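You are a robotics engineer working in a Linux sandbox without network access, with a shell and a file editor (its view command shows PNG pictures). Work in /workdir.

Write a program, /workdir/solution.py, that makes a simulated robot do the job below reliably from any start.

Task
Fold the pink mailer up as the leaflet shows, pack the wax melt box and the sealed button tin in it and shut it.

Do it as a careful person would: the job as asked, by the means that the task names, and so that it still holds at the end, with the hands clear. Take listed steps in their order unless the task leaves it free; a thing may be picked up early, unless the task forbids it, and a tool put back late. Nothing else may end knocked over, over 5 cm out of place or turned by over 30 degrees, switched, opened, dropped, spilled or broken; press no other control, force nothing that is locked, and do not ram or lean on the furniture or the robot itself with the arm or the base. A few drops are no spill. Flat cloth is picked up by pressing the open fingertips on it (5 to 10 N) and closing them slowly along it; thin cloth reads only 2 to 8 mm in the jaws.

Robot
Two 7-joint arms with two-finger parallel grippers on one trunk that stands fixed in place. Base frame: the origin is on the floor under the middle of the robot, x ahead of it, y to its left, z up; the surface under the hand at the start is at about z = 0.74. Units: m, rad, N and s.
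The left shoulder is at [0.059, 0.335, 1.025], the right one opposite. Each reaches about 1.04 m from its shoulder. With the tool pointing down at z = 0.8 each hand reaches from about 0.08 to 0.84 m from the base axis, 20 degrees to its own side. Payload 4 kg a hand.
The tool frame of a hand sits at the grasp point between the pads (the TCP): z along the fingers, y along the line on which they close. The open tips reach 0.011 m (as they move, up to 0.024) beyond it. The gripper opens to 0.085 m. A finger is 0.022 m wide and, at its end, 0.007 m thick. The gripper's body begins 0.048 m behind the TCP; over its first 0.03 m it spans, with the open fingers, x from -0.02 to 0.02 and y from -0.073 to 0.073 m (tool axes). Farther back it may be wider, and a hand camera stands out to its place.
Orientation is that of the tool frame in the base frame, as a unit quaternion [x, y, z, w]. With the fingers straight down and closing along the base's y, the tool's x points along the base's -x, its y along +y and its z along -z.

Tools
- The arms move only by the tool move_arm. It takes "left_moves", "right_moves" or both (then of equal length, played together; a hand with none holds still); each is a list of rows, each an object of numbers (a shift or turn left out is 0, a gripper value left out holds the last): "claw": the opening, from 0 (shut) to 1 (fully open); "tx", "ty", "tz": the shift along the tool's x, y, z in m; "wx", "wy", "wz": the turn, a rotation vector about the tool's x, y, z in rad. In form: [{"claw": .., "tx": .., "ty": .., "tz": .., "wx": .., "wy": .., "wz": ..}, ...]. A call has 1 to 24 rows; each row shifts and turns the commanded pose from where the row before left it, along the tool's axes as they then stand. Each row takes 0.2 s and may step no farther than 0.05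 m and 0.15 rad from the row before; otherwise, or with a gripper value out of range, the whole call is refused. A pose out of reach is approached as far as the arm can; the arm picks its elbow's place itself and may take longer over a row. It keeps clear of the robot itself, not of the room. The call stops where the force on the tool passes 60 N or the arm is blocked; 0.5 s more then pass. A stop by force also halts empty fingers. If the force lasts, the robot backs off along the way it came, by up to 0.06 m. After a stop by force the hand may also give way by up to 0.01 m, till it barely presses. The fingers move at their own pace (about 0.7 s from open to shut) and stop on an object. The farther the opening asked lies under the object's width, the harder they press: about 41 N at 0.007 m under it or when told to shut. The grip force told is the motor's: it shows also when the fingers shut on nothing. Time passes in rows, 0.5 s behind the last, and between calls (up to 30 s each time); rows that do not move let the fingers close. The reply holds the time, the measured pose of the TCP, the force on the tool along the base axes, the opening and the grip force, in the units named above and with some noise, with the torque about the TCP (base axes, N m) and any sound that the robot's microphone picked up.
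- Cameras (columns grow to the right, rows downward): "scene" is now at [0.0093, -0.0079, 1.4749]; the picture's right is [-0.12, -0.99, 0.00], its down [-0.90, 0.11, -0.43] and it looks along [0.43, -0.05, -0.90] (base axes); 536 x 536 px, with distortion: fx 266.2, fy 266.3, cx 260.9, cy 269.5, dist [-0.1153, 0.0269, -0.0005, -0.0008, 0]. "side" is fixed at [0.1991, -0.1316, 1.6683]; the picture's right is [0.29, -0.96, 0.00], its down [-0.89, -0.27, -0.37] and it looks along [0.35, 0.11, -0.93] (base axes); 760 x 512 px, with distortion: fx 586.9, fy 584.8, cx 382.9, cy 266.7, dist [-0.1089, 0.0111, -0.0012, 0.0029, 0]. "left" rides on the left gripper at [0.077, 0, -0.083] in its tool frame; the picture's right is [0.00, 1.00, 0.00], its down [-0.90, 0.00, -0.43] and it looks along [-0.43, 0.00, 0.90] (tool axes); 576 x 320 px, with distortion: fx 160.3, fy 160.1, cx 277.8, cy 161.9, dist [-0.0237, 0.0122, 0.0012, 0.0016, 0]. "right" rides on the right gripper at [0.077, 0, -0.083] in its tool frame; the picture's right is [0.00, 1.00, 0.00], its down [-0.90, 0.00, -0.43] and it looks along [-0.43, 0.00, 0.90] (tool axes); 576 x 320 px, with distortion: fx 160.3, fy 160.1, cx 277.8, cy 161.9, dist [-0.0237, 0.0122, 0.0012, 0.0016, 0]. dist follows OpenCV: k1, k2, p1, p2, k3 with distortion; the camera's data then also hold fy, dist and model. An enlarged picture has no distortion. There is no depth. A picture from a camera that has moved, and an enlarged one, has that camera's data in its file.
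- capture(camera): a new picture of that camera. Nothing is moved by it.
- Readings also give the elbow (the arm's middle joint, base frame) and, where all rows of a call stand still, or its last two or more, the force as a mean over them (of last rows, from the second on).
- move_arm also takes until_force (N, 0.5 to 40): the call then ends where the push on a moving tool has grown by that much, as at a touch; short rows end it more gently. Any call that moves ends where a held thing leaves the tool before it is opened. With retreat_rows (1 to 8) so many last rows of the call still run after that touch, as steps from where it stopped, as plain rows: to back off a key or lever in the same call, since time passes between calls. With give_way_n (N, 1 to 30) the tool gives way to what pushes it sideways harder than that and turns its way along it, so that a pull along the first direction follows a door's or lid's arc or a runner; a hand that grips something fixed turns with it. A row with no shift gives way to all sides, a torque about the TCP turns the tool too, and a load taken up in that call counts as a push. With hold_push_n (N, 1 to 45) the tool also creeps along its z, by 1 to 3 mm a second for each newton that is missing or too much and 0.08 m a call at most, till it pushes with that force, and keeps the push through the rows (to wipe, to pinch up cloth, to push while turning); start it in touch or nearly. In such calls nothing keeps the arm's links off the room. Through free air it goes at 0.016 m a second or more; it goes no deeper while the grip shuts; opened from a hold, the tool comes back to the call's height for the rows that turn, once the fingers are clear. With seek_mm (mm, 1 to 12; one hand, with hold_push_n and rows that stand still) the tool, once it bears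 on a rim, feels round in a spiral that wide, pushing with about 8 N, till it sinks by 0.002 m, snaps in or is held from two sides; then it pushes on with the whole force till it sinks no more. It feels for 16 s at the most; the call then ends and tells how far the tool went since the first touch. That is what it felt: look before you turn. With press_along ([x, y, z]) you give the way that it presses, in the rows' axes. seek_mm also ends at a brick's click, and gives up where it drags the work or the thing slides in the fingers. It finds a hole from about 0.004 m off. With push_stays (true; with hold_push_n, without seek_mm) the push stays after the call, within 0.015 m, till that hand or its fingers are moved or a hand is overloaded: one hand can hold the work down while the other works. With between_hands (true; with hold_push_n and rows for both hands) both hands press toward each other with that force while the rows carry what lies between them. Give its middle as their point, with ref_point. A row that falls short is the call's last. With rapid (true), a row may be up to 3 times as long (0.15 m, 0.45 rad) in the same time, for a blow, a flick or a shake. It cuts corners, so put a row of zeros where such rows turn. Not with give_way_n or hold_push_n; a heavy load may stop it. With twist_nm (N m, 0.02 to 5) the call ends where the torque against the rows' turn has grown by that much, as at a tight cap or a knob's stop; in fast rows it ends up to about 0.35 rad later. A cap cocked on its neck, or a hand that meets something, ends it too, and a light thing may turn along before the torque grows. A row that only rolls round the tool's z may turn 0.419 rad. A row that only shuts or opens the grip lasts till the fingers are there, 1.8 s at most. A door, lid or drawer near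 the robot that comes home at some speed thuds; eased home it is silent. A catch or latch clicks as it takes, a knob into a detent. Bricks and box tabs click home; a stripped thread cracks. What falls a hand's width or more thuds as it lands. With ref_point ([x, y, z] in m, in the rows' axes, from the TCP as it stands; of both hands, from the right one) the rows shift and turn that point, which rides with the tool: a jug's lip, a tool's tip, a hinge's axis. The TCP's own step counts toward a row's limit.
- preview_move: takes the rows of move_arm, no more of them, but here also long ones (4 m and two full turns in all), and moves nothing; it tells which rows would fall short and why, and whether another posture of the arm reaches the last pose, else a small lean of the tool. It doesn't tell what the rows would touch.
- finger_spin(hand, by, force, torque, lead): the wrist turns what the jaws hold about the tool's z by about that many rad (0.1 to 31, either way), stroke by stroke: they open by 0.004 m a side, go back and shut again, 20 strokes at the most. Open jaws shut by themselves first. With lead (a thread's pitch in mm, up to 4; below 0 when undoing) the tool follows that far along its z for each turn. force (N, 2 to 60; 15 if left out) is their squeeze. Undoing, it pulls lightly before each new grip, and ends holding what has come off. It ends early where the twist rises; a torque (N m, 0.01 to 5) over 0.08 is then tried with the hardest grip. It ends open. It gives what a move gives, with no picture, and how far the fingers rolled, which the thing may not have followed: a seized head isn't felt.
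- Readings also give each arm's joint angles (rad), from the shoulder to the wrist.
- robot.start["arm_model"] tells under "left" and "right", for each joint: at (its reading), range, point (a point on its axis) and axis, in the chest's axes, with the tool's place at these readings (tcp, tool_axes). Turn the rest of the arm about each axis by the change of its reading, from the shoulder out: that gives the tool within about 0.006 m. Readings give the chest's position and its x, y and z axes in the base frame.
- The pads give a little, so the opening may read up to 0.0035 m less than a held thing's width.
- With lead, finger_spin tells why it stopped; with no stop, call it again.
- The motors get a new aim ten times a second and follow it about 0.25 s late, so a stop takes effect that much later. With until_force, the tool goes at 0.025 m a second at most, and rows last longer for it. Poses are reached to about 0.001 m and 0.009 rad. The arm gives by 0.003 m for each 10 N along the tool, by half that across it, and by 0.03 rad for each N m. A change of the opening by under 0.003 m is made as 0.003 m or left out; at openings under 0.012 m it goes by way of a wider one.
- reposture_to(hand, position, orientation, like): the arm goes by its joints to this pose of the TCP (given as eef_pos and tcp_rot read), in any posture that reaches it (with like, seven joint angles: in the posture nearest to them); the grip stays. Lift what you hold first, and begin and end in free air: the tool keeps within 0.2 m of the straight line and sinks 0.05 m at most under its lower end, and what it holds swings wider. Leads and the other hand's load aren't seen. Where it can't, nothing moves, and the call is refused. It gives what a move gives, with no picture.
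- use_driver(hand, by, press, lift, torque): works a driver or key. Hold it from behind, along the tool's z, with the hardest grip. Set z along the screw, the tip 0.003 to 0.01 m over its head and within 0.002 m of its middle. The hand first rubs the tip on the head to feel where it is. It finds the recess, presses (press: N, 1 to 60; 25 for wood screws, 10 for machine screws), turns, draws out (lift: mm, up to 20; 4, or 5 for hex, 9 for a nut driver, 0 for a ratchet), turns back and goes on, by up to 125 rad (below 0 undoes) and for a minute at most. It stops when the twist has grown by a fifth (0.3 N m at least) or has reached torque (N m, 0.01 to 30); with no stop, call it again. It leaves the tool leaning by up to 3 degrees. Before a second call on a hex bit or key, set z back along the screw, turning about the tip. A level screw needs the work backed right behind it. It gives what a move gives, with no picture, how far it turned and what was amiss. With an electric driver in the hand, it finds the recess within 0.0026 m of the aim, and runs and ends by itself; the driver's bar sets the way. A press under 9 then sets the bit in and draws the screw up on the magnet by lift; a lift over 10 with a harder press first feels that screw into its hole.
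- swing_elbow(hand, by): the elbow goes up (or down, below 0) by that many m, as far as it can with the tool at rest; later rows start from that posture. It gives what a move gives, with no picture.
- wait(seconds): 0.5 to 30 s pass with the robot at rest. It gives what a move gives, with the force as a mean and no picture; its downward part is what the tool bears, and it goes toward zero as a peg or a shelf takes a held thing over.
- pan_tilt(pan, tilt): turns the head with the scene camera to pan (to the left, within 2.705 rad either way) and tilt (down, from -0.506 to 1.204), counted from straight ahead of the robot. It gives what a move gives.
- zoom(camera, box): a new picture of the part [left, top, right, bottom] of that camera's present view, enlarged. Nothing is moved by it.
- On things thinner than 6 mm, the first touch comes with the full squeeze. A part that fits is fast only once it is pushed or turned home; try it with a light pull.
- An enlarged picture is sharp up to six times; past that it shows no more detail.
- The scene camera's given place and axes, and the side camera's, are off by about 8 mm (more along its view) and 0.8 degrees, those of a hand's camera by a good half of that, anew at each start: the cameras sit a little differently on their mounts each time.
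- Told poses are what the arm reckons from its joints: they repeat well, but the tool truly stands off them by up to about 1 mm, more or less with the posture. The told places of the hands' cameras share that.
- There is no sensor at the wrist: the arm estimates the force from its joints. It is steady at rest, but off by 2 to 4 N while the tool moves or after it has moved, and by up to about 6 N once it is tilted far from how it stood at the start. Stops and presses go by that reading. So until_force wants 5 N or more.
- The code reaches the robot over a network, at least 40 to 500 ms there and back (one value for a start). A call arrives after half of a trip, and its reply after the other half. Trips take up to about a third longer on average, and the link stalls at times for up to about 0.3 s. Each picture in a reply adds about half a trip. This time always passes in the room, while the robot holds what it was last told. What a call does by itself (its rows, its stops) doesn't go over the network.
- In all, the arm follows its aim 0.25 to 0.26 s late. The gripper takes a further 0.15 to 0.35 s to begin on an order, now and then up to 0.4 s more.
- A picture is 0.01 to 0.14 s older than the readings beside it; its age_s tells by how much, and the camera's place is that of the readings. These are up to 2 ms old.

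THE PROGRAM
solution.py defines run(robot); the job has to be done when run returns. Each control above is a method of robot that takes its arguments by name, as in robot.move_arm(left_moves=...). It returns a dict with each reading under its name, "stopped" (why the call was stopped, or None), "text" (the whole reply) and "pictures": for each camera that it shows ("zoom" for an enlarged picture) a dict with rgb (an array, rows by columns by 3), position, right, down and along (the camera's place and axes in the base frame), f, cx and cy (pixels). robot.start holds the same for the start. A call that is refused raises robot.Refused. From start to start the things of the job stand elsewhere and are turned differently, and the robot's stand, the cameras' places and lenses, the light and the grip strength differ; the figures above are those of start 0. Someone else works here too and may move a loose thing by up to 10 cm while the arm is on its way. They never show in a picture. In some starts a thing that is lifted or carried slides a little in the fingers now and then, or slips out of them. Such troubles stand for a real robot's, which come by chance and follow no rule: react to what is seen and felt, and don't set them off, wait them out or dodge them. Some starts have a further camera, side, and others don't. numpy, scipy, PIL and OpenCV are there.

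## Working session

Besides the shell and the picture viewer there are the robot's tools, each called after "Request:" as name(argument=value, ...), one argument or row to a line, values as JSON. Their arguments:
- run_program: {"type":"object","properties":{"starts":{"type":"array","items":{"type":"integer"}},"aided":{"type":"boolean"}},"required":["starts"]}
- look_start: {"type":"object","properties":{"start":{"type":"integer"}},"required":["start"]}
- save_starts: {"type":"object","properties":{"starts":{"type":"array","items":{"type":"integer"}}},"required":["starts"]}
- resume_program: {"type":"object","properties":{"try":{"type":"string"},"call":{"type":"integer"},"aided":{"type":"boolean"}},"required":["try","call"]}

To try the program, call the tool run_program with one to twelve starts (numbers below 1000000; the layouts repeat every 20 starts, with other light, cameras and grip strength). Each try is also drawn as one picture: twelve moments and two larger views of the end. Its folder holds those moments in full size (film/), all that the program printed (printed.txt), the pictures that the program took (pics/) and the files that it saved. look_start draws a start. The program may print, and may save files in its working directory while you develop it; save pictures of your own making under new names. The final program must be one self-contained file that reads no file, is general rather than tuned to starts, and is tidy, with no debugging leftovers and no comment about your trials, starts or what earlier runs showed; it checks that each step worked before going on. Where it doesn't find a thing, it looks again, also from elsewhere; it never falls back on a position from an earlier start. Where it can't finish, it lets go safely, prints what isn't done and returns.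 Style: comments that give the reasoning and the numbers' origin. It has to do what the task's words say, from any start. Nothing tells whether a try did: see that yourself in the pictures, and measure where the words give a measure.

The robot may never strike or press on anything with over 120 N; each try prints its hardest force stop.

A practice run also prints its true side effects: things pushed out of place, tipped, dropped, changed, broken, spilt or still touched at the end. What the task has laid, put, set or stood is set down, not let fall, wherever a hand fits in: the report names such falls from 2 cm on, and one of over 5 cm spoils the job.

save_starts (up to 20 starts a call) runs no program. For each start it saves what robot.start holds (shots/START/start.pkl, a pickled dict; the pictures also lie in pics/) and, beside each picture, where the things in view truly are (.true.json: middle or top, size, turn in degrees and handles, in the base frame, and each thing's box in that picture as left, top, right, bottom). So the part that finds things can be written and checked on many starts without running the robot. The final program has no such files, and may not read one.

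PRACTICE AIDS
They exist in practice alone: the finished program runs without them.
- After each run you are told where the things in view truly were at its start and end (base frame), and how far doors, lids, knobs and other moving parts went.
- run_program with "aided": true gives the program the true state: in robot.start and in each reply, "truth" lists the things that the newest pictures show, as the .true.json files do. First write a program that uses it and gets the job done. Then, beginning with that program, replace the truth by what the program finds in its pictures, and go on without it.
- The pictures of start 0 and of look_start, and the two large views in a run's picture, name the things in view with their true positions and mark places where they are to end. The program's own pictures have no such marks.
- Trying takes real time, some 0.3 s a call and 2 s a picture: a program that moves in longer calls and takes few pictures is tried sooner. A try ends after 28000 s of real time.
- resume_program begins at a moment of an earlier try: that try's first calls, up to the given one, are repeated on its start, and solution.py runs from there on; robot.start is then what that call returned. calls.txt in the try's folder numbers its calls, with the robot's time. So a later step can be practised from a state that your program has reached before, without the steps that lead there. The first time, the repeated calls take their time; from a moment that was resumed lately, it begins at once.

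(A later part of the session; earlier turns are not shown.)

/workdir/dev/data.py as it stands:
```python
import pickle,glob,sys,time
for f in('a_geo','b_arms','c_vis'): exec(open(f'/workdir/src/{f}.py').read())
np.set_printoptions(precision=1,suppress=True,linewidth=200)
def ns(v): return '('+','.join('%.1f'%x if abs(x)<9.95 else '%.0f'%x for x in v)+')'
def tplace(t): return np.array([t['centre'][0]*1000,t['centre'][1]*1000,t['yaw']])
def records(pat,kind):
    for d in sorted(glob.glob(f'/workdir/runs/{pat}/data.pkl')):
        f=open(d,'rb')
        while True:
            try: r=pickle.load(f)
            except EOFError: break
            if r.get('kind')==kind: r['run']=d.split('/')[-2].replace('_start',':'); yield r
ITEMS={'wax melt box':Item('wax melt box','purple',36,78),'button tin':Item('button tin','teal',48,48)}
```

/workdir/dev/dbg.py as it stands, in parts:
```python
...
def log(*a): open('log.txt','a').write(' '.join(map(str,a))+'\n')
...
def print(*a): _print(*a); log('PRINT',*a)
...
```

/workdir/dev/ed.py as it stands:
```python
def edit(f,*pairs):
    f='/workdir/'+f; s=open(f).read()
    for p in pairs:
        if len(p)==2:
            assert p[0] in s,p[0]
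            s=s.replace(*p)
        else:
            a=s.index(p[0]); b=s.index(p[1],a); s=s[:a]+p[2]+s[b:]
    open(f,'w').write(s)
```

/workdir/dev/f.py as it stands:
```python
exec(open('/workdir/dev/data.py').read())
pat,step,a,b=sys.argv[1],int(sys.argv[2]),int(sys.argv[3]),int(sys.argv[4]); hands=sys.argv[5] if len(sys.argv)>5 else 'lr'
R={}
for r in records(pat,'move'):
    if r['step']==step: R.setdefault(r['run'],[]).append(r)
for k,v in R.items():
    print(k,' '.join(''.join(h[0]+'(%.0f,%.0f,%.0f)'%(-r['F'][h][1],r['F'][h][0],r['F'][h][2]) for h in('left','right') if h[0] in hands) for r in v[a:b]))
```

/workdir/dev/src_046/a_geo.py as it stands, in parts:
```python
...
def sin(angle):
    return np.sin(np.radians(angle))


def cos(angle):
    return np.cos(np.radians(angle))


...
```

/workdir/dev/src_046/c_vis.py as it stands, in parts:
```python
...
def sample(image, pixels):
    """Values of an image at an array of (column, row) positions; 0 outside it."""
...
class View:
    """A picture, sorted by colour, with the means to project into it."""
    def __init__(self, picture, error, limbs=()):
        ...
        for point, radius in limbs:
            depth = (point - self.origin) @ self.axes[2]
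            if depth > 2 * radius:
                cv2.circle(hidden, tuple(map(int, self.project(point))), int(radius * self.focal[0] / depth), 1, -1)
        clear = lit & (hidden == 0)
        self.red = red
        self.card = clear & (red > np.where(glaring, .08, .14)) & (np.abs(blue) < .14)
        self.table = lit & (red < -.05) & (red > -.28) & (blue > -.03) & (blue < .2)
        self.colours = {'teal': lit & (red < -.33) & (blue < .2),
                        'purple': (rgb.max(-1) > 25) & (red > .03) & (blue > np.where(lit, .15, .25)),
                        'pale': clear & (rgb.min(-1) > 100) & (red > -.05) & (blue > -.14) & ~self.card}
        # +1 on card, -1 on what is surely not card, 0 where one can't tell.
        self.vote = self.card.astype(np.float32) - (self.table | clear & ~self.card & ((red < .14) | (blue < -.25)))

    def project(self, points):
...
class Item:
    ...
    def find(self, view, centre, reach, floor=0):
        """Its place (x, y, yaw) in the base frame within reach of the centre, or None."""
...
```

View /workdir/dev/v.png

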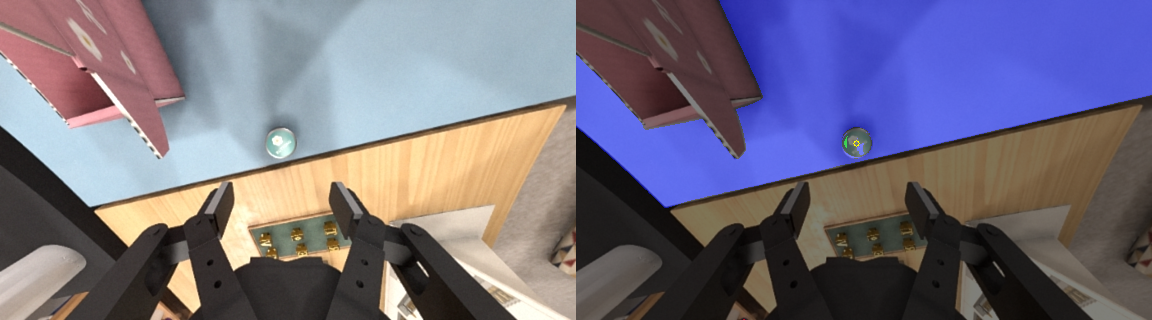

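```bash
cd /workdir; for s in 0 17 4 10; do python3 dev/f.py 047_start$s 12 20 60 r; done; python3 dev/f.py "047_start1" 12 0 60 lr;  python3 - <<'E'
exec(open('/workdir/dev/data.py').read())
out=[]
for r in records('04[3-7]*','item'):
    if r['name']!='button tin': continue
    v=View(*r['view']); t=tplace(r['truth']['button tin']); z=r['truth']['button tin']['centre'][2]*1000+8.5
    rgb=cv2.GaussianBlur(r['view'][0]['rgb'].astype(np.float32),(0,0),.8)+4
    red,blue=np.log(rgb[...,0]/rgb[...,1]),np.log(rgb[...,2]/rgb[...,1])
    def ring(R,z): return v.project(np.array([(t[0]+R*cos(a),t[1]+R*sin(a),z) for a in range(0,360,10)]))
    p=ring(17,z); cr=np.median(red-v.red); cb=np.median(blue[v.table])-.055 if v.table.any() else 0
    out.append((np.median(sample(v.red,p)),np.median(sample(blue,p))-cb,np.median(sample(rgb.max(-1),p)),r['run'],r['call'],r['view'][0]['rgb'].shape[0]))
out.sort(reverse=True); print(len(out))
for o in out[:16]: print('%.2f %.3f %.0f'%o[:3],*o[3:])
print(np.percentile([o[1] for o in out],[0,5,50,95,100])*100)
E
```

```text
047:0 r(-1,2,-0) r(-1,1,-0) r(0,4,1) r(-0,5,2) r(0,6,2) r(-2,4,-2) r(3,-8,18) r(-6,7,4) r(1,6,2) r(-0,4,1) r(1,6,3) r(-1,1,-0) r(-1,5,20) r(0,2,10) r(-0,2,3) r(0,4,1) r(-2,4,1) r(-2,4,0) r(-2,4,1) r(-1,4,1) r(-1,2,-0) r(-1,3,2) r(-1,4,1) r(-1,2,-1) r(-1,3,-1) r(1,4,-0) r(1,4,2) r(0,5,7) r(0,8,5) r(5,-10,27) r(-2,10,10) r(1,6,2) r(-2,5,2) r(1,5,3) r(-2,2,1) r(-3,-0,5) r(-2,3,4) r(-1,2,9) r(-1,2,-2) r(-1,2,-1)
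047:17 r(-1,-1,-2) r(-3,1,-1) r(-3,1,-1) r(-2,2,0) r(-0,0,-1) r(-0,1,-0) r(-1,2,-3) r(2,-13,18) r(-5,-1,3) r(-0,-2,-2) r(-1,2,-1) r(-0,3,-1) r(-2,0,-2) r(-3,1,17) r(-1,-0,2) r(-2,2,2) r(-2,4,6) r(-1,5,17) r(-2,2,-2) r(-2,2,-2) r(-2,1,-0) r(-1,-2,-1) r(-2,2,-1) r(-3,3,-3) r(-3,2,-3) r(-2,-1,-1) r(-2,0,-1) r(-4,-0,0) r(-4,-0,0) r(-0,2,0) r(1,1,-0) r(1,0,2) r(1,4,-1) r(3,-10,24) r(-6,0,4) r(-2,-0,-0) r(-3,1,-2) r(-3,1,-1) r(-3,-1,-1) r(-2,3,17)
047:4 r(0,1,-2) r(0,-0,-2) r(0,-0,-2) r(1,2,-1) r(-0,0,-2) r(-1,-0,-2) r(-3,-0,-0) r(6,-16,22) r(-5,2,4) r(0,1,-2) r(-0,2,-2) r(-0,1,-1) r(0,1,-1) r(-1,-4,2) r(-1,2,2) r(-0,2,6) r(-1,0,-1) r(-0,0,-1) r(0,1,-1) r(2,0,-1) r(-0,1,-2)
047:10 r(1,2,-1) r(1,2,-1) r(2,4,1) r(2,2,0) r(1,2,1) r(2,3,2) r(7,-8,24) r(-3,3,6) r(1,2,1) r(0,4,1) r(0,4,0) r(0,1,-0) r(0,-3,4) r(2,5,4) r(2,2,8) r(1,1,0) r(0,0,0) r(-2,1,-0) r(3,1,2) r(2,2,1)
047:1 l(2,-0,-0)r(1,1,2) l(2,-2,0)r(0,2,1) l(2,1,30)r(-1,3,0) l(2,1,30)r(-1,2,-0) l(1,1,30)r(-2,2,2) l(1,1,30)r(-0,-0,1) l(1,1,30)r(-1,-1,-0) l(2,1,30)r(-2,1,-0) l(1,1,30)r(1,-1,5) l(1,1,30)r(-0,2,5) l(1,1,30)r(1,-0,8) l(1,1,30)r(0,1,1) l(2,-3,-2)r(0,1,1) l(3,-2,-2)r(-0,1,1) l(3,-2,-1)r(-2,1,3) l(3,-1,0)r(2,-0,1) l(0,-4,-0)r(1,1,1)
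274
-0.15 0.068 140 043:6 296 320
-0.22 -0.028 131 046:15 232 320
-0.25 -0.051 198 047:16 260 320
-0.25 -0.053 199 047:16 250 320
-0.25 -0.049 208 047:16 270 320
-0.26 -0.051 188 047:16 280 320
-0.46 -0.030 143 047:14 24 536
-0.46 -0.029 143 046:14 24 536
-0.46 -0.027 141 046:14 242 536
-0.47 -0.031 140 047:14 228 536
-0.47 -0.029 143 047:14 23 536
-0.47 -0.030 143 046:14 23 536
-0.48 -0.038 142 043:12 241 536
-0.49 -0.040 153 046:0 23 536
-0.49 -0.041 153 047:0 23 536
-0.49 -0.042 153 046:0 235 536
[-6.3 -5.3 -4.4 -3.2  6.8]
```

```bash
cd /workdir; grep -l "slipped" runs/*/log.txt | while read f; do echo "== $f"; grep -B4 -A6 "PRINT.*slipped" $f | grep -E "true|stopped|heard|PRINT" | cut -c1-130; done; grep -h "thud" runs/04*/log.txt | head
```

```text
== runs/046_start14/log.txt
  197 wax true(659,204,14) z8 err(0.6,-0.4,-1.0)
  199 wax true(659,204,14) z8 err(0.3,-0.6,-1.1)
   203> stopped in row 7 (left hand): the held thing left the tool; the commanded pose is now the 
PRINT pack the wax melt box: it slipped out of the fingers
  210 wax true(582,256,9.0) z8 err(2.0,-1.9,-3.7)
  214 wax true(582,256,9.0) z8 err(0.1,-0.7,-0.5)
  216 wax true(582,256,9.0) z8 err(0.4,-0.1,-0.7)
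== runs/046_start18/log.txt
  195 wax true(660,242,-19) z8 err(0.5,-0.3,0.1)
  197 wax true(660,242,-19) z8 err(1.6,-0.7,-0.4)
   201> stopped in row 22 (left hand): the held thing left the tool; the commanded pose is now the
PRINT pack the wax melt box: it slipped out of the fingers
  208 wax true(480,258,-154) z8 err(1.0,-1.6,-2.2)
  211 wax true(480,258,-154) z8 err(1.4,-1.3,-0.7)
  213 wax true(480,258,-154) z8 err(0.5,-1.7,-0.9)
   219> stopped in row 1 (left hand): the force on the tool changed by as much as was asked; the c
== runs/047_start10/log.txt
  240 but true(651,-193,-8.0) z8 err(0.6,0.4,-0.0)
  242 but true(651,-193,-8.0) z8 err(-0.1,0.4,-0.0)
   246> stopped in row 7 (right hand): the held thing left the tool; the commanded pose is now the
PRINT pack the button tin: it slipped out of the fingers
  253 but true(629,-254,-19) z8 err(-1.1,1.3,-0.0)
  256 but true(629,-254,-19) z8 err(0.6,1.0,-0.0)
  258 but true(629,-254,-19) z8 err(-0.2,1.0,-0.0)
```

```bash
cd /workdir; cat > dev/ti2.py <<'E'
exec(open('dev/data.py').read()); E={}
for r in records(sys.argv[1],'item'):
    it=ITEMS[r['name']]; f=it.find(View(*r['view']),*r['args']); t=tplace(r['truth'][it.name]); cam='hand' if r['view'][0]['rgb'].shape[0]==320 else 'head'
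    e=99 if f is None else np.linalg.norm((f-t)[:2]); E.setdefault((it.name,cam),[]).append(e)
    if e>3.5: print(r['run'],r['call'],it.name,cam,'%.1f'%e)
for k,v in E.items(): print(k,len(v),np.percentile(v,[50,90,99]))
E
python3 dev/ti2.py "04[3-7]*" > /tmp/before.txt &
sleep 3; python3 - <<'E'
exec(open('/workdir/dev/ed.py').read())
edit('src/c_vis.py',
("""        self.colours = {'teal': lit & (red < -.33) & (blue < .2),""","""        # Glare pales the tin's label to (-0.2, -0.04), which is still greener than the table.
        self.colours = {'teal': lit & ((red < -.33) & (blue < .2) | (red < -.16) & (blue < -.015)),"""))
E
python3 dev/ti2.py "04[3-7]*" > /tmp/after.txt; wait; cat /tmp/before.txt; echo; cat /tmp/after.txt
```

```text
043:12 237 wax melt box hand 4.1
043:6 296 button tin hand 39.5
043:7 24 wax melt box head 3.7
046:15 232 button tin hand 8.8
047:12 229 wax melt box hand 4.4
047:16 250 button tin hand 99.0
047:16 260 button tin hand 99.0
047:16 270 button tin hand 99.0
047:16 280 button tin hand 99.0
('wax melt box', 'head') 133 [2.  2.6 3.1]
('button tin', 'head') 136 [1.3 2.4 3.2]
('wax melt box', 'hand') 166 [1.  2.1 3.4]
('button tin', 'hand') 138 [ 1.1  2.6 99. ]

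043:12 237 wax melt box hand 4.1
043:4 23 button tin head 4.2
043:4 24 button tin head 4.2
043:6 296 button tin hand 39.8
043:7 24 wax melt box head 3.7
046:15 232 button tin hand 8.7
046:4 23 button tin head 3.9
046:4 24 button tin head 4.1
046:4 239 button tin head 4.1
047:12 229 wax melt box hand 4.4
047:4 23 button tin head 4.2
047:4 24 button tin head 4.4
047:4 248 button tin head 4.2
('wax melt box', 'head') 133 [2.  2.6 3.1]
('button tin', 'head') 136 [1.6 3.3 4.2]
('wax melt box', 'hand') 166 [1.  2.1 3.4]
('button tin', 'hand') 138 [1.  2.4 6.6]
```

```bash
cd /workdir; python3 - <<'E'
import re,glob
D={}
for f in sorted(glob.glob('runs/04[67]*/log.txt')):
    for l in open(f):
        for k,a,b in re.findall(r'(\w+)=(-?\d+)/(-?\d+)(?![\d?])',l):
            D.setdefault(k,[]).append((int(a)-int(b),int(a),f[5:16]))
for k,v in D.items():
    e=sorted(v); print(k,len(v),[x[0] for x in e[:4]],[x[0] for x in e[-4:]],'min',sorted(x[1] for x in v)[:5])
E
```

```text
front 48 [-2, -2, -1, -1] [2, 2, 3, 3] min [0, 0, 1, 1, 1]
back 97 [-1, -1, -1, -1] [2, 2, 2, 3] min [78, 78, 78, 79, 79]
Rbe 24 [4, 4, 5, 5] [6, 7, 7, 10] min [91, 92, 92, 93, 93]
Rfe 24 [-3, -2, -2, -2] [1, 1, 2, 3] min [86, 86, 86, 87, 87]
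Lbe 25 [1, 3, 3, 4] [10, 10, 12, 13] min [91, 91, 92, 92, 93]
Lfe 25 [-59, -9, -3, -3] [2, 3, 3, 4] min [29, 82, 85, 85, 86]
Louter 24 [-1, 0, 0, 0] [1, 1, 1, 1] min [89, 90, 90, 90, 90]
Router 24 [-1, -1, 0, 0] [1, 1, 1, 2] min [89, 89, 90, 90, 90]
Lwing 21 [1, 2, 4, 4] [61, 75, 82, 85] min [52, 52, 53, 55, 57]
lid 1 [3] [3] min [6]
Rwing 1 [86] [86] min [91]
```

```bash
cd /workdir; wc -l src/*; cat src/d_job.py
```

```text
  167 src/a_geo.py
  150 src/b_arms.py
  266 src/c_vis.py
  823 src/d_job.py
 1406 total

# ---------------------------------------------------------------- the job

BENCH = np.array([455., 0, -90])  # where both arms keep clear of their joints' ends at every fold
CENTROID = np.array([0, 60., 0])  # of the flat blank
READY = tips([250, -40, 150], down(-90))  # beside the mailer, clear of its raised lid and wings
AWAY = tips([380, -70, 270], down(-120))  # from BENCH: out of the head camera's way
# Joint angles at AWAY, from the arm's model. An elbow that starts high swings inward, and winds the arm up, when
# the hand comes near the robot; one that starts far out sinks to the table when the hand is turned level.
ELBOW_HIGH = [-1.25, .45, -1.53, 1.8, .45, 1.36, 2.23]
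ELBOW_HALF = [-1.19, .73, -1.81, 1.8, .7, 1.56, 1.9]
ELBOW_OUT = [-1.0, 1.05, -2.1, 1.8, .9, 1.88, 1.56]
# The holding hand pinches the front wall beside its thumb notch and leans out of the other's way.
HOLD = pose([30, FRONT, 52], down(0, 25))
GRASP_HEIGHT = 4.5  # of the tips, when they take an item
CARRY_HEIGHT = 36  # of the tips: the item just clears the other item and the rack
LID_OPEN = -27  # where the lid stays once it has been bent back to -50
EDGEWISE = down(90, 90)  # fingers level, from the right, to pinch a panel of the flat blank by its faces


def lid_frame(lid, flap=0):
    """Carries a point of the flat lid, or flap, to where it stands with the back wall upright."""
    return panel_frames({'back': 90, 'lid': lid, 'flap': flap})['flap']


def between(start, end, share):
    """The frame part way between two places, turning about the blank's centroid."""
    first, last = (np.r_[apply(frame(place), CENTROID)[:2], place[2]] for place in (start, end))
    return frame(first + share * (last - first)) @ shift(*-CENTROID)


def place_of(matrix):
    return np.array([*matrix[:2, 3], wrap(np.degrees(np.arctan2(matrix[1, 0], matrix[0, 0])), -270)])


def gap(points, others):
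    return np.linalg.norm(points[:, None, :2] - others[None, :, :2], axis=2).min()


class Job:
    def __init__(self, robot):
        self.robot, self.arms = robot, Arms(robot)
        self.errors = {camera: np.zeros(6) for camera in ('scene', 'left', 'right')}
        self.wax, self.tin = Item('wax melt box', 'purple', 36, 78), Item('button tin', 'teal', 48, 48)
        self.folds, self.room, self.bench = {}, None, BENCH
        self.holder = None  # the hand that pinches the front wall
        self.carried = None  # the hand that carries an item, and the height of its tips when it took it
        self.set_place(BENCH)

    def set_place(self, place):
        self.place = np.array(place, float)
        self.arms.frame = frame(place)

    def local(self, points):
        """Points on the table, from the base frame into the mailer's."""
        return apply(inv(self.arms.frame), at_height(np.atleast_2d(points)[:, :2], TABLE))

    def in_room(self, matrix, place=BENCH):
        """A pose laid out for a mailer at that place, wherever the mailer is now."""
        return inv(self.arms.frame) @ frame(place) @ matrix

    def move(self, side, path, grip=None, **options):
        """Move one hand along a path written for the right hand."""
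        path = [mirror(matrix, side) for matrix in (path if isinstance(path, list) else [path])]
        return self.arms.go({side: path}, grip=None if grip is None else {side: grip}, **options)

    def retire(self, *sides, elbow=ELBOW_HALF):
        """Take hands aside and give their arms a known posture, as the arms drift from it along every path."""
        aside = {side: frame(BENCH) @ mirror(AWAY, side) for side in sides}
        paths = {side: inv(self.arms.frame) @ pose(target[:3, 3], self.arms.command[side][:3, :3])
                 for side, target in aside.items() if np.abs(target - self.arms.command[side]).max() > 5}
        if paths:
            with suppress(OutOfReach):
                self.arms.go(paths)
        for side, target in aside.items():
            self.arms.reposture(side, target, elbow)

    # ---- looking

    def scene_view(self, box=None):
        """An enlarged part of the head camera's picture; by default the part round the mailer."""
        if box is None:
            corners = apply(self.arms.frame, [(x, y, 0) for x in (-280, 280) for y in (-160, 330)])
            pixels = self.whole_scene.project(corners)
            box = np.clip([*pixels.min(0), *pixels.max(0)], 0, self.whole_scene.red.shape[0])
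        reading = self.robot.zoom(camera='scene', box=[int(value) for value in box])
        return View(reading['pictures']['zoom'], self.errors['scene'], self.arms.limbs())

    def hand_view(self, side):
        picture = self.robot.capture(camera=HAND[side])['pictures'][HAND[side]]
        return View(picture, self.errors[HAND[side]], self.arms.limbs())

    def measure(self, hands=(), **ranges):
        """Measure the mailer's place and the creases named, each within its range. True if it has been moved."""
        views = [self.scene_view()] + [self.hand_view(side) for side in hands]
        start = self.place
        if not self.holder:
            # Anyone may have pushed it since the last look. A crease that is not as expected must not look like that.
            guesses = [self.folds] + [{**self.folds, name: angle} for name, limits in list(ranges.items())[:1]
                                      for angle in np.linspace(*limits, 5)]
            found = [(search_mailer(views[0], start, folds, 120, 32)[0], folds) for folds in guesses]
            moved = max(found, key=lambda model: views[0].agreement(*model))
            if views[0].agreement(*moved) > max(views[0].agreement(start, folds) for folds in guesses) + 1500:
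                start = moved[0]
        for _ in range(min(2, len(ranges))):
            for name, (low, high) in ranges.items():
                self.folds[name] = scan_fold(views, start, self.folds, name, np.arange(low, high + 1, 4.))
        place, self.folds, support = fit_mailer(views, start, self.folds, list(ranges))
        if support < 40:
            raise Failed('the mailer is not to be seen where it was')
        self.folds.update({name: np.clip(self.folds[name], *limits) for name, limits in ranges.items()})
        distance = gap(place[None], self.place[None]) + 3 * abs(wrap(place[2] - self.place[2]))
        self.set_place(place)
        return distance > 15

    def survey(self):
        """Find the blank, calibrate the cameras on it, find the items and map the table."""
        for side in HAND:
            self.arms.reposture(side, frame(BENCH) @ mirror(AWAY, side), ELBOW_HALF)
        self.robot.pan_tilt(pan=0, tilt=1.1)
        self.whole_scene = View(self.robot.capture(camera='scene')['pictures']['scene'], self.errors['scene'])
        place, score = search_mailer(self.whole_scene, BENCH, {}, 260, 180)
        if score < .6:
            raise Failed('no flat pink blank is to be seen')
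        self.set_place(place_of(frame(place)))
        # The cameras sit a few mm off their given places. One blank seen from all round tells how far.
        views = [self.scene_view()]
        over_blank = (*apply(self.arms.frame, CENTROID)[:2] - (60, 0), -90)
        for side in HAND:
            for point, azimuth in (([170, 20, 150], -90), ([-50, 20, 170], 180), ([120, 110, 130], 90)):
                view_pose = self.in_room(mirror(tips(point, down(azimuth)), side), over_blank)
                self.arms.go({side: view_pose}, grip={side: 0}, dwell=2)
                views.append(self.hand_view(side))
            self.retire(*HAND)
        views.append(self.scene_view())
        for error in self.errors.values():
            error[:] = 0
        places = [fit_mailer([view], self.place, {})[0] for view in (views[0], views[-1])]
        if np.abs(places[0] - places[1]).max() > 3:
            raise Failed('the blank was moved while it was being looked at')
        place = places[0]
        for _ in range(2):
            place, _, support = fit_mailer(views[:-1], place, {}, errors=list(self.errors.values()))
        if support < 500:
            raise Failed('the pictures of the blank do not agree')
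        self.set_place(place)
        view = self.find_items(self.wax, self.tin)
        self.room = Room(view, np.vstack([apply(self.arms.frame, panel_points({}))[:, :2],
                                          *(item.footprint(item.place) for item in (self.wax, self.tin))]))
        # Folded, the mailer and the hands behind it take the room of this strip.
        self.bench = self.room.nearest_free(BENCH, at_height([(x, 205) for x in range(-120, 121, 20)]
                                                             + [(x, 0) for x in (-235, 235)], 0))

    def find_items(self, *items):
        """Look over the whole table for the items; returns the head camera's view of it."""
        self.retire(*HAND)
        view = self.scene_view([95, 105, 435, 385])
        for item in items:
            place = item.find(view, (560, 0), 540)
            # Failing that, the hands' cameras look: first where it last was, then all round and into the box.
            spots = [(LEFT, 260, 100), (RIGHT, 260, 100), (RIGHT, 0, 0), (LEFT, 280, -70), (RIGHT, 280, -70)]
            if item.place is not None:
                spots.sort(key=lambda spot: gap(apply(frame(BENCH), [(spot[0] * spot[1], spot[2], 0)]), item.place[None]))
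            while place is None and spots:
                place = self.look_closer(item, *spots.pop(0))
            if place is None:
                raise Failed(f'the {item.name} is nowhere to be seen')
            item.place = place
        return view

    def look_closer(self, item, side, x, y):
        anchor = self.place if 'back' in self.folds else BENCH
        self.arms.go({side: [self.in_room(mirror(tips(point, down(-110)), side), anchor)
                             for point in ([260, -30, 200], [x, y, 150])]}, grip={side: 70})
        place = item.find(self.hand_view(side), apply(frame(anchor), (side * x, y + 30, 0)), 260)
        self.arms.go({side: self.in_room(mirror(tips([260, -30, 200], down(-110)), side), anchor)})
        self.retire(*HAND)
        return place

    # ---- carrying the items

    def grasps(self, item, side, place):
        """The azimuths, in the mailer's frame, with which that hand can take the item at that place, best first."""
        # The wrist's range, for the right hand in the base frame, turns with the arm about its shoulder.
        bearing = np.degrees(np.arctan2(side * place[1] + 335, place[0] - 59))
        last = 162 + bearing
        if item.is_round:
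            azimuths = np.arange(last - 12, last - 200, -30)
        else:
            azimuths = wrap(side * place[2], last - 180, 180) - np.array([0, 180])
        return list(side * azimuths[azimuths > last - 250] - self.place[2])

    def free_grasp(self, item, side, box_place=None):
        """An azimuth with which the hand comes down on the item clear of the raised mailer; None if there is none."""
        raised = panel_points(self.folds)
        raised = apply(frame(self.place if box_place is None else box_place), raised[raised[:, 2] > 20])
        for azimuth in self.grasps(item, side, item.place):
            x, y, _ = apply(inv(frame((*item.place[:2], azimuth + self.place[2]))), raised).T
            # The hand seen from above, with 10 mm to spare: body and open jaws, and its camera.
            if not np.any((np.abs(x) < 55) & (np.abs(y) < 85) | (x > 0) & (x < 108) & (np.abs(y) < 58)):
                return azimuth
        return None

    def round_the_lid(self, side, point, azimuth, z, opening):
        """Poses that lead from beside the mailer to a point near it, round its lid and wings."""
        if 'back' not in self.folds:
            return [tips([*point[:2], z], down(azimuth), opening)]
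        wide = side * max(side * point[0], 255)
        return [tips([side * 255, -10, z], down(-90), opening), tips([wide, point[1], z], down(azimuth), opening),
                tips([*point[:2], z], down(azimuth), opening)]

    def pick(self, item, side):
        """Take an item off the table; returns the azimuth of the grasp."""
        def over(z):
            return tips([*self.local(item.place)[0, :2], z], down(azimuth), item.width)

        def still_there():
            seen = item.find(self.hand_view(side), item.place, 170)
            if seen is None:
                raise Failed(f'the {item.name} is not where it was')
            moved, item.place = gap(seen[None], item.place[None]), seen
            return moved < 12

        azimuth = self.free_grasp(item, side)
        if azimuth is None:
            raise Failed(f'the {item.name} lies too near the mailer')
        self.arms.go({side: self.round_the_lid(side, self.local(item.place)[0], azimuth, 130, item.width)},
                     grip={side: item.width + 30})
        for z in (45, None):
            if not still_there():
                raise Failed(f'the {item.name} has been moved')
            if not item.is_round:
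                azimuth += wrap(item.place[2] - self.place[2] - azimuth, -90, 180)
            self.arms.go({side: over(z or 28)})
        # Deep, for a sure hold, yet above the card, should the item lie beside the blank.
        if self.arms.go({side: over(GRASP_HEIGHT)}, touch=12):
            raise Failed(f'the fingers came down on something at the {item.name}')
        self.arms.grip(side, item.width - 5)  # about 15 N: firm, and no harm to a carton
        if abs(self.arms.opening(side) - item.width + .5) > 2.5:
            raise Failed(f'the fingers did not close on the {item.name}')
        self.carried = side
        return azimuth

    def set_down(self, side, item, point, azimuth, floor=0):
        def over(z):
            return tips([*point[:2], floor + GRASP_HEIGHT + z], down(azimuth), item.width)

        self.arms.go({side: over(18)}, carrying=True)
        self.arms.go({side: over(.3)}, touch=8, carrying=True)  # it may have slid down in the fingers
        self.arms.grip(side, item.width + 7)
        self.carried = None

    def park(self, item, swept):
        """Set an item aside, clear of the points that the work will sweep over."""
        other = self.tin if item is self.wax else self.wax
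        side = RIGHT if item.place[1] < 0 else LEFT
        azimuth = self.pick(item, side)
        x, y = (grid.ravel() for grid in np.meshgrid(np.arange(300, 700, 10), -side * np.arange(100, 400, 10)))
        spots = np.c_[x, y]
        room = np.min([np.linalg.norm(spots[:, None] - swept[:, :2], axis=2).min(1) - item.length / 2 - 30,
                       np.linalg.norm(spots - other.place[:2], axis=1) - 130, self.room.clearance(spots) - 75,
                       x - self.room.front - 60, y - self.room.right - 40], axis=0)
        # Best beside the lid, where a hand can later fetch it past the raised box.
        spot = spots[(20 * np.maximum(0, -room) + np.linalg.norm(spots - (600, -side * 260), axis=1)).argmin()]
< truncated lines 271-535 >
... a side strip, roll it over the ears between the jaws and press its tabs into the floor."""
        outer, top, inner = (f'{HAND[side]} {part}' for part in ('outer', 'top', 'inner'))
        if self.folds.get(outer, 90) < 25:
            self.ears(side)  # a wall that was tried and did not rise has been jammed by an ear
        self.begin(side)
        if side == LEFT:
            self.nudge(side)

        def tipped(angle):
            return mirror(about(rot(y=-angle), [-100, 0, 0]) @ mirror(HOLD, LEFT), side)

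        def finger(point, opening=0, edge=0):  # the upper finger's pad, or its outer edge, at a point
            return mirror(tips(point, down(-90, 55), opening, (0, opening / 2 + edge, 0)), side)

        def under_strip(angle, radius):
            # Lifted near its end, the strip bends at all three creases in these proportions.
            frames = panel_frames({'right outer': angle, 'right top': .34 * angle, 'right inner': .26 * angle})
            return apply(frames['right inner'], (165 + radius, 0, 0))

        def jaws(lean, z, opening=44, x=95.5):  # the outer finger's pad at x
            return tips([x, 0, z], down(-90, lean), opening, (0, -opening / 2, 0))

        self.arms.go({side: finger([280, 0, 60])}, grip={side: 0})
        self.arms.go({side: finger([260, 0, 28]), -side: tipped(14)})
        self.arms.go({side: finger([198, 0, 24])})
        self.arms.go({side: [finger([200, 0, 38])] + [finger(under_strip(angle, 42), edge=6.2) for angle in range(24, 65, 8)],
                      -side: [tipped(7), tipped(0)]}, step=20)
        self.arms.go({side: finger(under_strip(64, 36), 44, 6.2)}, grip={side: 44}, dwell=3)
        self.move(side, [jaws(55, 54, x=108), jaws(50, 54)], step=10)
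        self.move(side, [jaws(35, 52), jaws(20, 48)], step=10, turn=5)
        self.move(side, [jaws(5, 40), jaws(0, 31)], step=10, turn=5)
        self.arms.clicks = 0
        self.move(side, jaws(0, 30, 36), 36, dwell=2)
        for _ in range(4):
            # The tabs scrape over the floor and wedge there unless the strip can rise by 2.5 mm. With the hand
            # leaning inward on the wall's top edge, the inner finger rises by that much as it closes.
            for lean, opening in ((-14, 36), (-14, 29), (-14, 23), (-14, 17), (-7, 12)):
                self.move(side, jaws(lean, 30, opening, 94.7 - 36 * sin(lean)), opening, dwell=2)
            self.move(side, jaws(0, 30, 9.4, 94.7), 7, dwell=3)  # three layers of card are 9.4 mm thick
            self.move(side, jaws(0, 14, 9.4, 94.7), step=3)
            self.move(side, jaws(0, 21, 9.4, 94.7), step=6)
            clicked = self.arms.clicks >= 2  # one for each tab
            if clicked:
                break
            self.arms.grip(side, 24)
        self.arms.grip(side, 30)
        self.arms.back_out(side, 65)
        # A press of about 25 N on the wall's top seats the tabs fully.
        self.move(side, tips([90, 0, 80], down(-90)), 0, dwell=4)
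        self.move(side, [tips([90, 0, z], down(-90)) for z in (53, 53, 72)], step=5)
        self.arms.back_out(side, 45)
        self.folds.update({outer: 90, top: 90, inner: 90, f'{HAND[side]} front ear': 90, f'{HAND[side]} back ear': 90})
        self.inspect_side(side, back=(70, 110), **{outer: (2, 94)})
        if self.folds[outer] < 78 or not clicked:
            raise Failed(f'the {HAND[side]} wall has not locked')

    # ---- packing

    def in_box(self, place):
        return np.all(np.abs(self.local(place)[0, :2]) < (76, 42))

    def pack(self, item, x):
        """Put an item on the box's floor at x."""
        self.let_go()
        self.find_items(item)
        self.measure()
        side = RIGHT if self.local(item.place)[0, 0] > 0 else LEFT
        if not self.in_box(item.place):
            self.make_way(item, side)
            self.bring(item, side, x)
        self.look_in(item, side)
        if item is self.wax and self.local(item.footprint(item.place))[:, 0].max() > -19:
            self.push_aside(item, side)
            self.look_in(item, side)
        self.move(side, READY)

    def make_way(self, item, side):
        """If the raised lid is in the way of the hand, slide the box off over the table where it lay flat."""
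        if self.free_grasp(item, side) is not None:
            return
        goals = [self.bench + (dx, side * dy, 0) for dy in range(0, 131, 10) for dx in (0, -20, -40)]
        clear = (goal for goal in goals if self.free_grasp(item, side, goal + (6, -6 * side, 0)) is not None)
        self.hold(side)
        self.slide(next(clear, goals[-1]))
        self.let_go()
        self.measure()

    def bring(self, item, side, x):
        def over(x, y, z):
            return tips([x, y, z], down(-90), item.width)

        azimuth = self.pick(item, side)
        way = self.round_the_lid(side, self.local(item.place)[0], azimuth, CARRY_HEIGHT, item.width)[::-1]
        # Low all the way, and over the wall with only 10 mm to spare, so that a slip is no long fall.
        way += [over(side * 180, -10, CARRY_HEIGHT), over(side * 150, -10, WALL + 18), over(x, -6, WALL + 18), over(x, 0, 55)]
        self.arms.go({side: way}, carrying=True)
        self.set_down(side, item, (x, 0), -90, CARD)
        self.arms.go({side: over(x, 0, 60)})

    def look_in(self, item, side):
        self.move(side, tips([0, 5, 115], down(-90)), 70)
        self.measure([side])
        place = item.find(self.hand_view(side), self.place, 130, CARD)
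        if place is None or not self.in_box(place):
            raise Failed(f'the {item.name} is not to be seen in the box')
        item.place = place

    def push_aside(self, item, side):
        """The open hand is too wide to set an item by a wall; closed fingers push it over to make room for the next."""
        x, y, _ = self.local(item.place)[0]

        def finger(x, z):
            return tips([x, np.clip(y, -15, 15), z], down(-90))

        behind = min(50, self.local(item.footprint(item.place))[:, 0].max() + 14)
        self.arms.go({side: finger(behind, 100)}, grip={side: 0}, dwell=4)
        self.arms.go({side: finger(behind, 30)})
        if not self.arms.go({side: finger(behind, 12)}, touch=8):
            self.arms.go({side: [finger(-18, 12), finger(-8, 12)]}, step=10)
        self.arms.back_out(side, 70)

    # ---- shutting

    def flap(self):
        self.begin(RIGHT, ELBOW_HIGH)
        self.slide(self.bench)
        self.inspect_side(RIGHT, lid=(-42, 30), flap=(0, 80))
        self.crease_flap()

    def crease_flap(self):
        """Pinch the tuck flap from the side, bend the lid back with it if that has come forward, and crease it."""
        lid, flap = self.folds['lid'], self.folds['flap']
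        hand = EDGEWISE if lid + flap < 85 else down(-90, 90)  # the wrist does not roll far enough for both

        def pinch(lid, flap):
            return lid_frame(lid, flap) @ pose([74, 248, MID], hand)

        self.move(RIGHT, [tips([230, 20, 120], down(180, 40))] + [shift(x) @ pinch(lid, flap) for x in (130, 70, 0)], 54)
        self.arms.grip(RIGHT, 0)
        self.check_pinch(RIGHT, 'flap')
        if lid > -15:
            self.move(RIGHT, [pinch(angle, flap) for angle in (*span(lid, -50, 8), *span(-50, LID_OPEN, 8))], step=20)
            lid = self.folds['lid'] = LID_OPEN
        self.move(RIGHT, [pinch(lid, angle) for angle in span(flap, 110, 8)], dwell=2)
        self.check_pinch(RIGHT, 'flap')
        self.move(RIGHT, [pinch(lid, angle) for angle in span(110, 62, 8)])
        self.arms.grip(RIGHT, 30)
        self.arms.back_out(RIGHT, 110)
        self.folds['flap'] = 58

    def wings(self):
        if self.folds['lid'] > -15:  # a wing that did not fold has taken the lid forward with it
            self.flap()
        self.wing(RIGHT)
        self.wing(LEFT)

    def wing(self, side):
        """Fold a wing onto the lid between the jaws; it springs back to about a right angle."""
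        self.begin(side, ELBOW_HIGH)
        name, lid = f'{HAND[side]} wing', lid_frame(self.folds['lid'])

        def jaws(x, y, before, opening=42):  # the front pad that far before the lid, the wrist well above the table
            return lid @ tips([x, y, MID + before], rot(z=15) @ EDGEWISE, opening, (0, -opening / 2, 0))

        # The push has to be far from the wing's crease and near the lid's, or it is the lid that gives way.
        self.move(side, [jaws(190, 170, -30), jaws(128, 156, -30)], 42)
        self.move(side, [jaws(128, 156, 5), jaws(121, 156, 24), jaws(107, 160, 37), jaws(85, 168, 39), jaws(50, 175, 37)],
                  step=12)
        self.move(side, jaws(48, 175, 5.5, 7), 7, dwell=4)
        self.move(side, jaws(48, 175, 40, 55), 55, dwell=2)
        self.move(side, jaws(190, 175, 40, 55))
        self.folds[name] = 94
        self.inspect_side(side, lid=(-42, 30), **{name: (0, 100)})
        if self.folds[name] < 65 or self.folds['lid'] > -15:
            raise Failed(f'the {name} has not stayed folded')

    def shut(self):
        """The left hand holds the box down by a wall; the right curls the flap in behind the front wall and presses."""
        if not self.holder and self.is_shut():
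            return
        self.retire(LEFT, elbow=ELBOW_HIGH)

        def on_wall(z, x=89.5):
            return tips([x, 0, z], down(180, 75), 70, (-11, 0, 0))

        def on_card(lid, flap, radius):
            return apply(lid_frame(lid, flap), [15, FLAP + radius, 0])

        def on_flap(lid, flap, radius, tilt=0):  # the finger nearer the robot on the flap's outer face
            return tips(on_card(lid, flap, radius), rot(x=tilt) @ down(180, 20), 48, (-11, -24, 0))

        def astride(lid, flap, radius):  # and the other finger, 48 mm away, on the lid
            corner = MID * np.tan(np.radians(flap / 2))
            arm = radius + corner
            behind = np.sqrt(48 ** 2 - (arm * sin(flap)) ** 2) - arm * cos(flap) - corner
            _, y, z = on_card(lid, 0, -behind) - on_card(lid, flap, radius)
            return on_flap(lid, flap, radius, np.degrees(np.arctan2(z, y)))

        def on_lid(lid, behind, tilt=0, dz=0):  # the far finger on the lid, the near one before the flap
            return tips(on_card(lid, 0, -behind) + (0, 0, dz), rot(x=tilt) @ down(180, 20), 48, (-11, 24, 0))

        self.move(LEFT, [on_wall(140, 190), on_wall(90), on_wall(74)], 70)
        self.move(LEFT, on_wall(52), step=5)  # 15 mm under the wall's top: about 30 N
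        self.let_go()
        if -15 < self.folds['lid'] < 64:
            # The flap only curls while the lid springs back against the far finger.
            self.retire(RIGHT, elbow=ELBOW_HIGH)
            self.crease_flap()
        self.retire(RIGHT, elbow=ELBOW_OUT)
        lid = self.folds['lid']
        curl = ([on_flap(lid, 40, 30)] + [on_flap(*values) for values in np.linspace((lid, 60, 30), (34, 72, 33), 12)]
                + [astride(*values) for values in np.linspace((38, 74, 34), (47, 122, 37), 10)])
        # At 68 degrees the flap's end is 18 mm down behind the front wall. The lid must not rise again from there,
        # so the jaws stay as they are, and the hand slides forward off the flap while it presses on.
        tuck = [astride(angle, 122, 37) for angle in span(47, 68, 3)]
        close = [on_lid(*values) for values in ((72, 47, 12), (76, 41, 6), (81, 35, 2), (86, 31), (90, 30))]
        path = curl + tuck + close if lid < 64 else close
        self.move(RIGHT, [shift(*way) @ path[0] for way in ((160, -100, 50), (160, 0, 40), (0, 10, 30))], 48)
        self.move(RIGHT, path)
        self.move(RIGHT, on_lid(90, 30, dz=-8), step=4)  # about 10 N
        self.move(RIGHT, [on_lid(90, 30, dz=10), on_lid(90, 30, dz=100)], step=15)
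        self.move(LEFT, [on_wall(92), on_wall(172, 190)])
        self.arms.wait(3)
        if not self.is_shut():
            raise Failed('the lid has not stayed shut')

    def is_shut(self):
        """Look at the lid from both sides, from where one that stands ajar shows against the table."""
        self.retire(*HAND)
        self.arms.go({side: mirror(tips([190, 70, 150], down(-90, 50)), side) for side in HAND},
                     grip={side: 0 for side in HAND})
        self.folds.update(lid=90, flap=64)
        self.measure(list(HAND), lid=(-42, 90), flap=(40, 90))
        self.retire(*HAND)
        return self.folds['lid'] > 84

    # ---- the order of things, and what happens when a step fails

    def steps(self):
        """In the leaflet's order."""
        return [('find the mailer and the items', self.survey),
                ('lay the blank out', self.lay_out),
                ('fold the front wall', self.front_wall),
                ('fold the back wall', self.back_wall),
                ('fold the right ears', lambda: self.ears(RIGHT)),
                ('fold the left ears', lambda: self.ears(LEFT)),
                ('lock the left wall', lambda: self.side_wall(LEFT)),
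                ('lock the right wall', lambda: self.side_wall(RIGHT)),
                ('pack the wax melt box', lambda: self.pack(self.wax, -20)),
                ('pack the button tin', lambda: self.pack(self.tin, 19)),
                ('crease the flap', self.flap),
                ('fold the wings', self.wings),
                ('shut the lid', self.shut)]

    def withdraw(self):
        """Set down what is carried, open the jaws, and back both hands out the way their fingers point."""
        arms = self.arms
        for side in HAND:
            arms.command[side] = arms.measured(side)
        if self.carried:
            arms.go({self.carried: shift(z=-arms.aim(self.carried)[2, 3]) @ arms.aim(self.carried)}, touch=8)
        for side in sorted(HAND, key=lambda side: side == self.holder):
            arms.grip(side, min(85, arms.opening(side) + 20))
            if arms.aim(side)[2, 3] < 240:
                with suppress(OutOfReach):
                    arms.back_out(side, 70)
                with suppress(OutOfReach):
                    arms.go({side: shift(z=max(0, 240 - arms.aim(side)[2, 3])) @ arms.aim(side)})
        self.holder = self.carried = None
        self.retire(*HAND)

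    def attempt(self, title, step):
        for _ in range(4):
            try:
                step()
                return True
            except (Failed, self.robot.Refused) as trouble:
                print(f'{title}: {trouble}')
                if isinstance(trouble, Slipped):
                    self.carried = None
            try:
                self.withdraw()
            except (Failed, self.robot.Refused) as trouble:
                print(f'backing off: {trouble}')
        return False


def run(robot):
    job = Job(robot)
    steps = job.steps()
    for index, (title, step) in enumerate(steps):
        if not job.attempt(title, step):
            print('Not done:', ', '.join(title for title, _ in steps[index:]))
            return
    print('The mailer is folded, packed and shut.')
```

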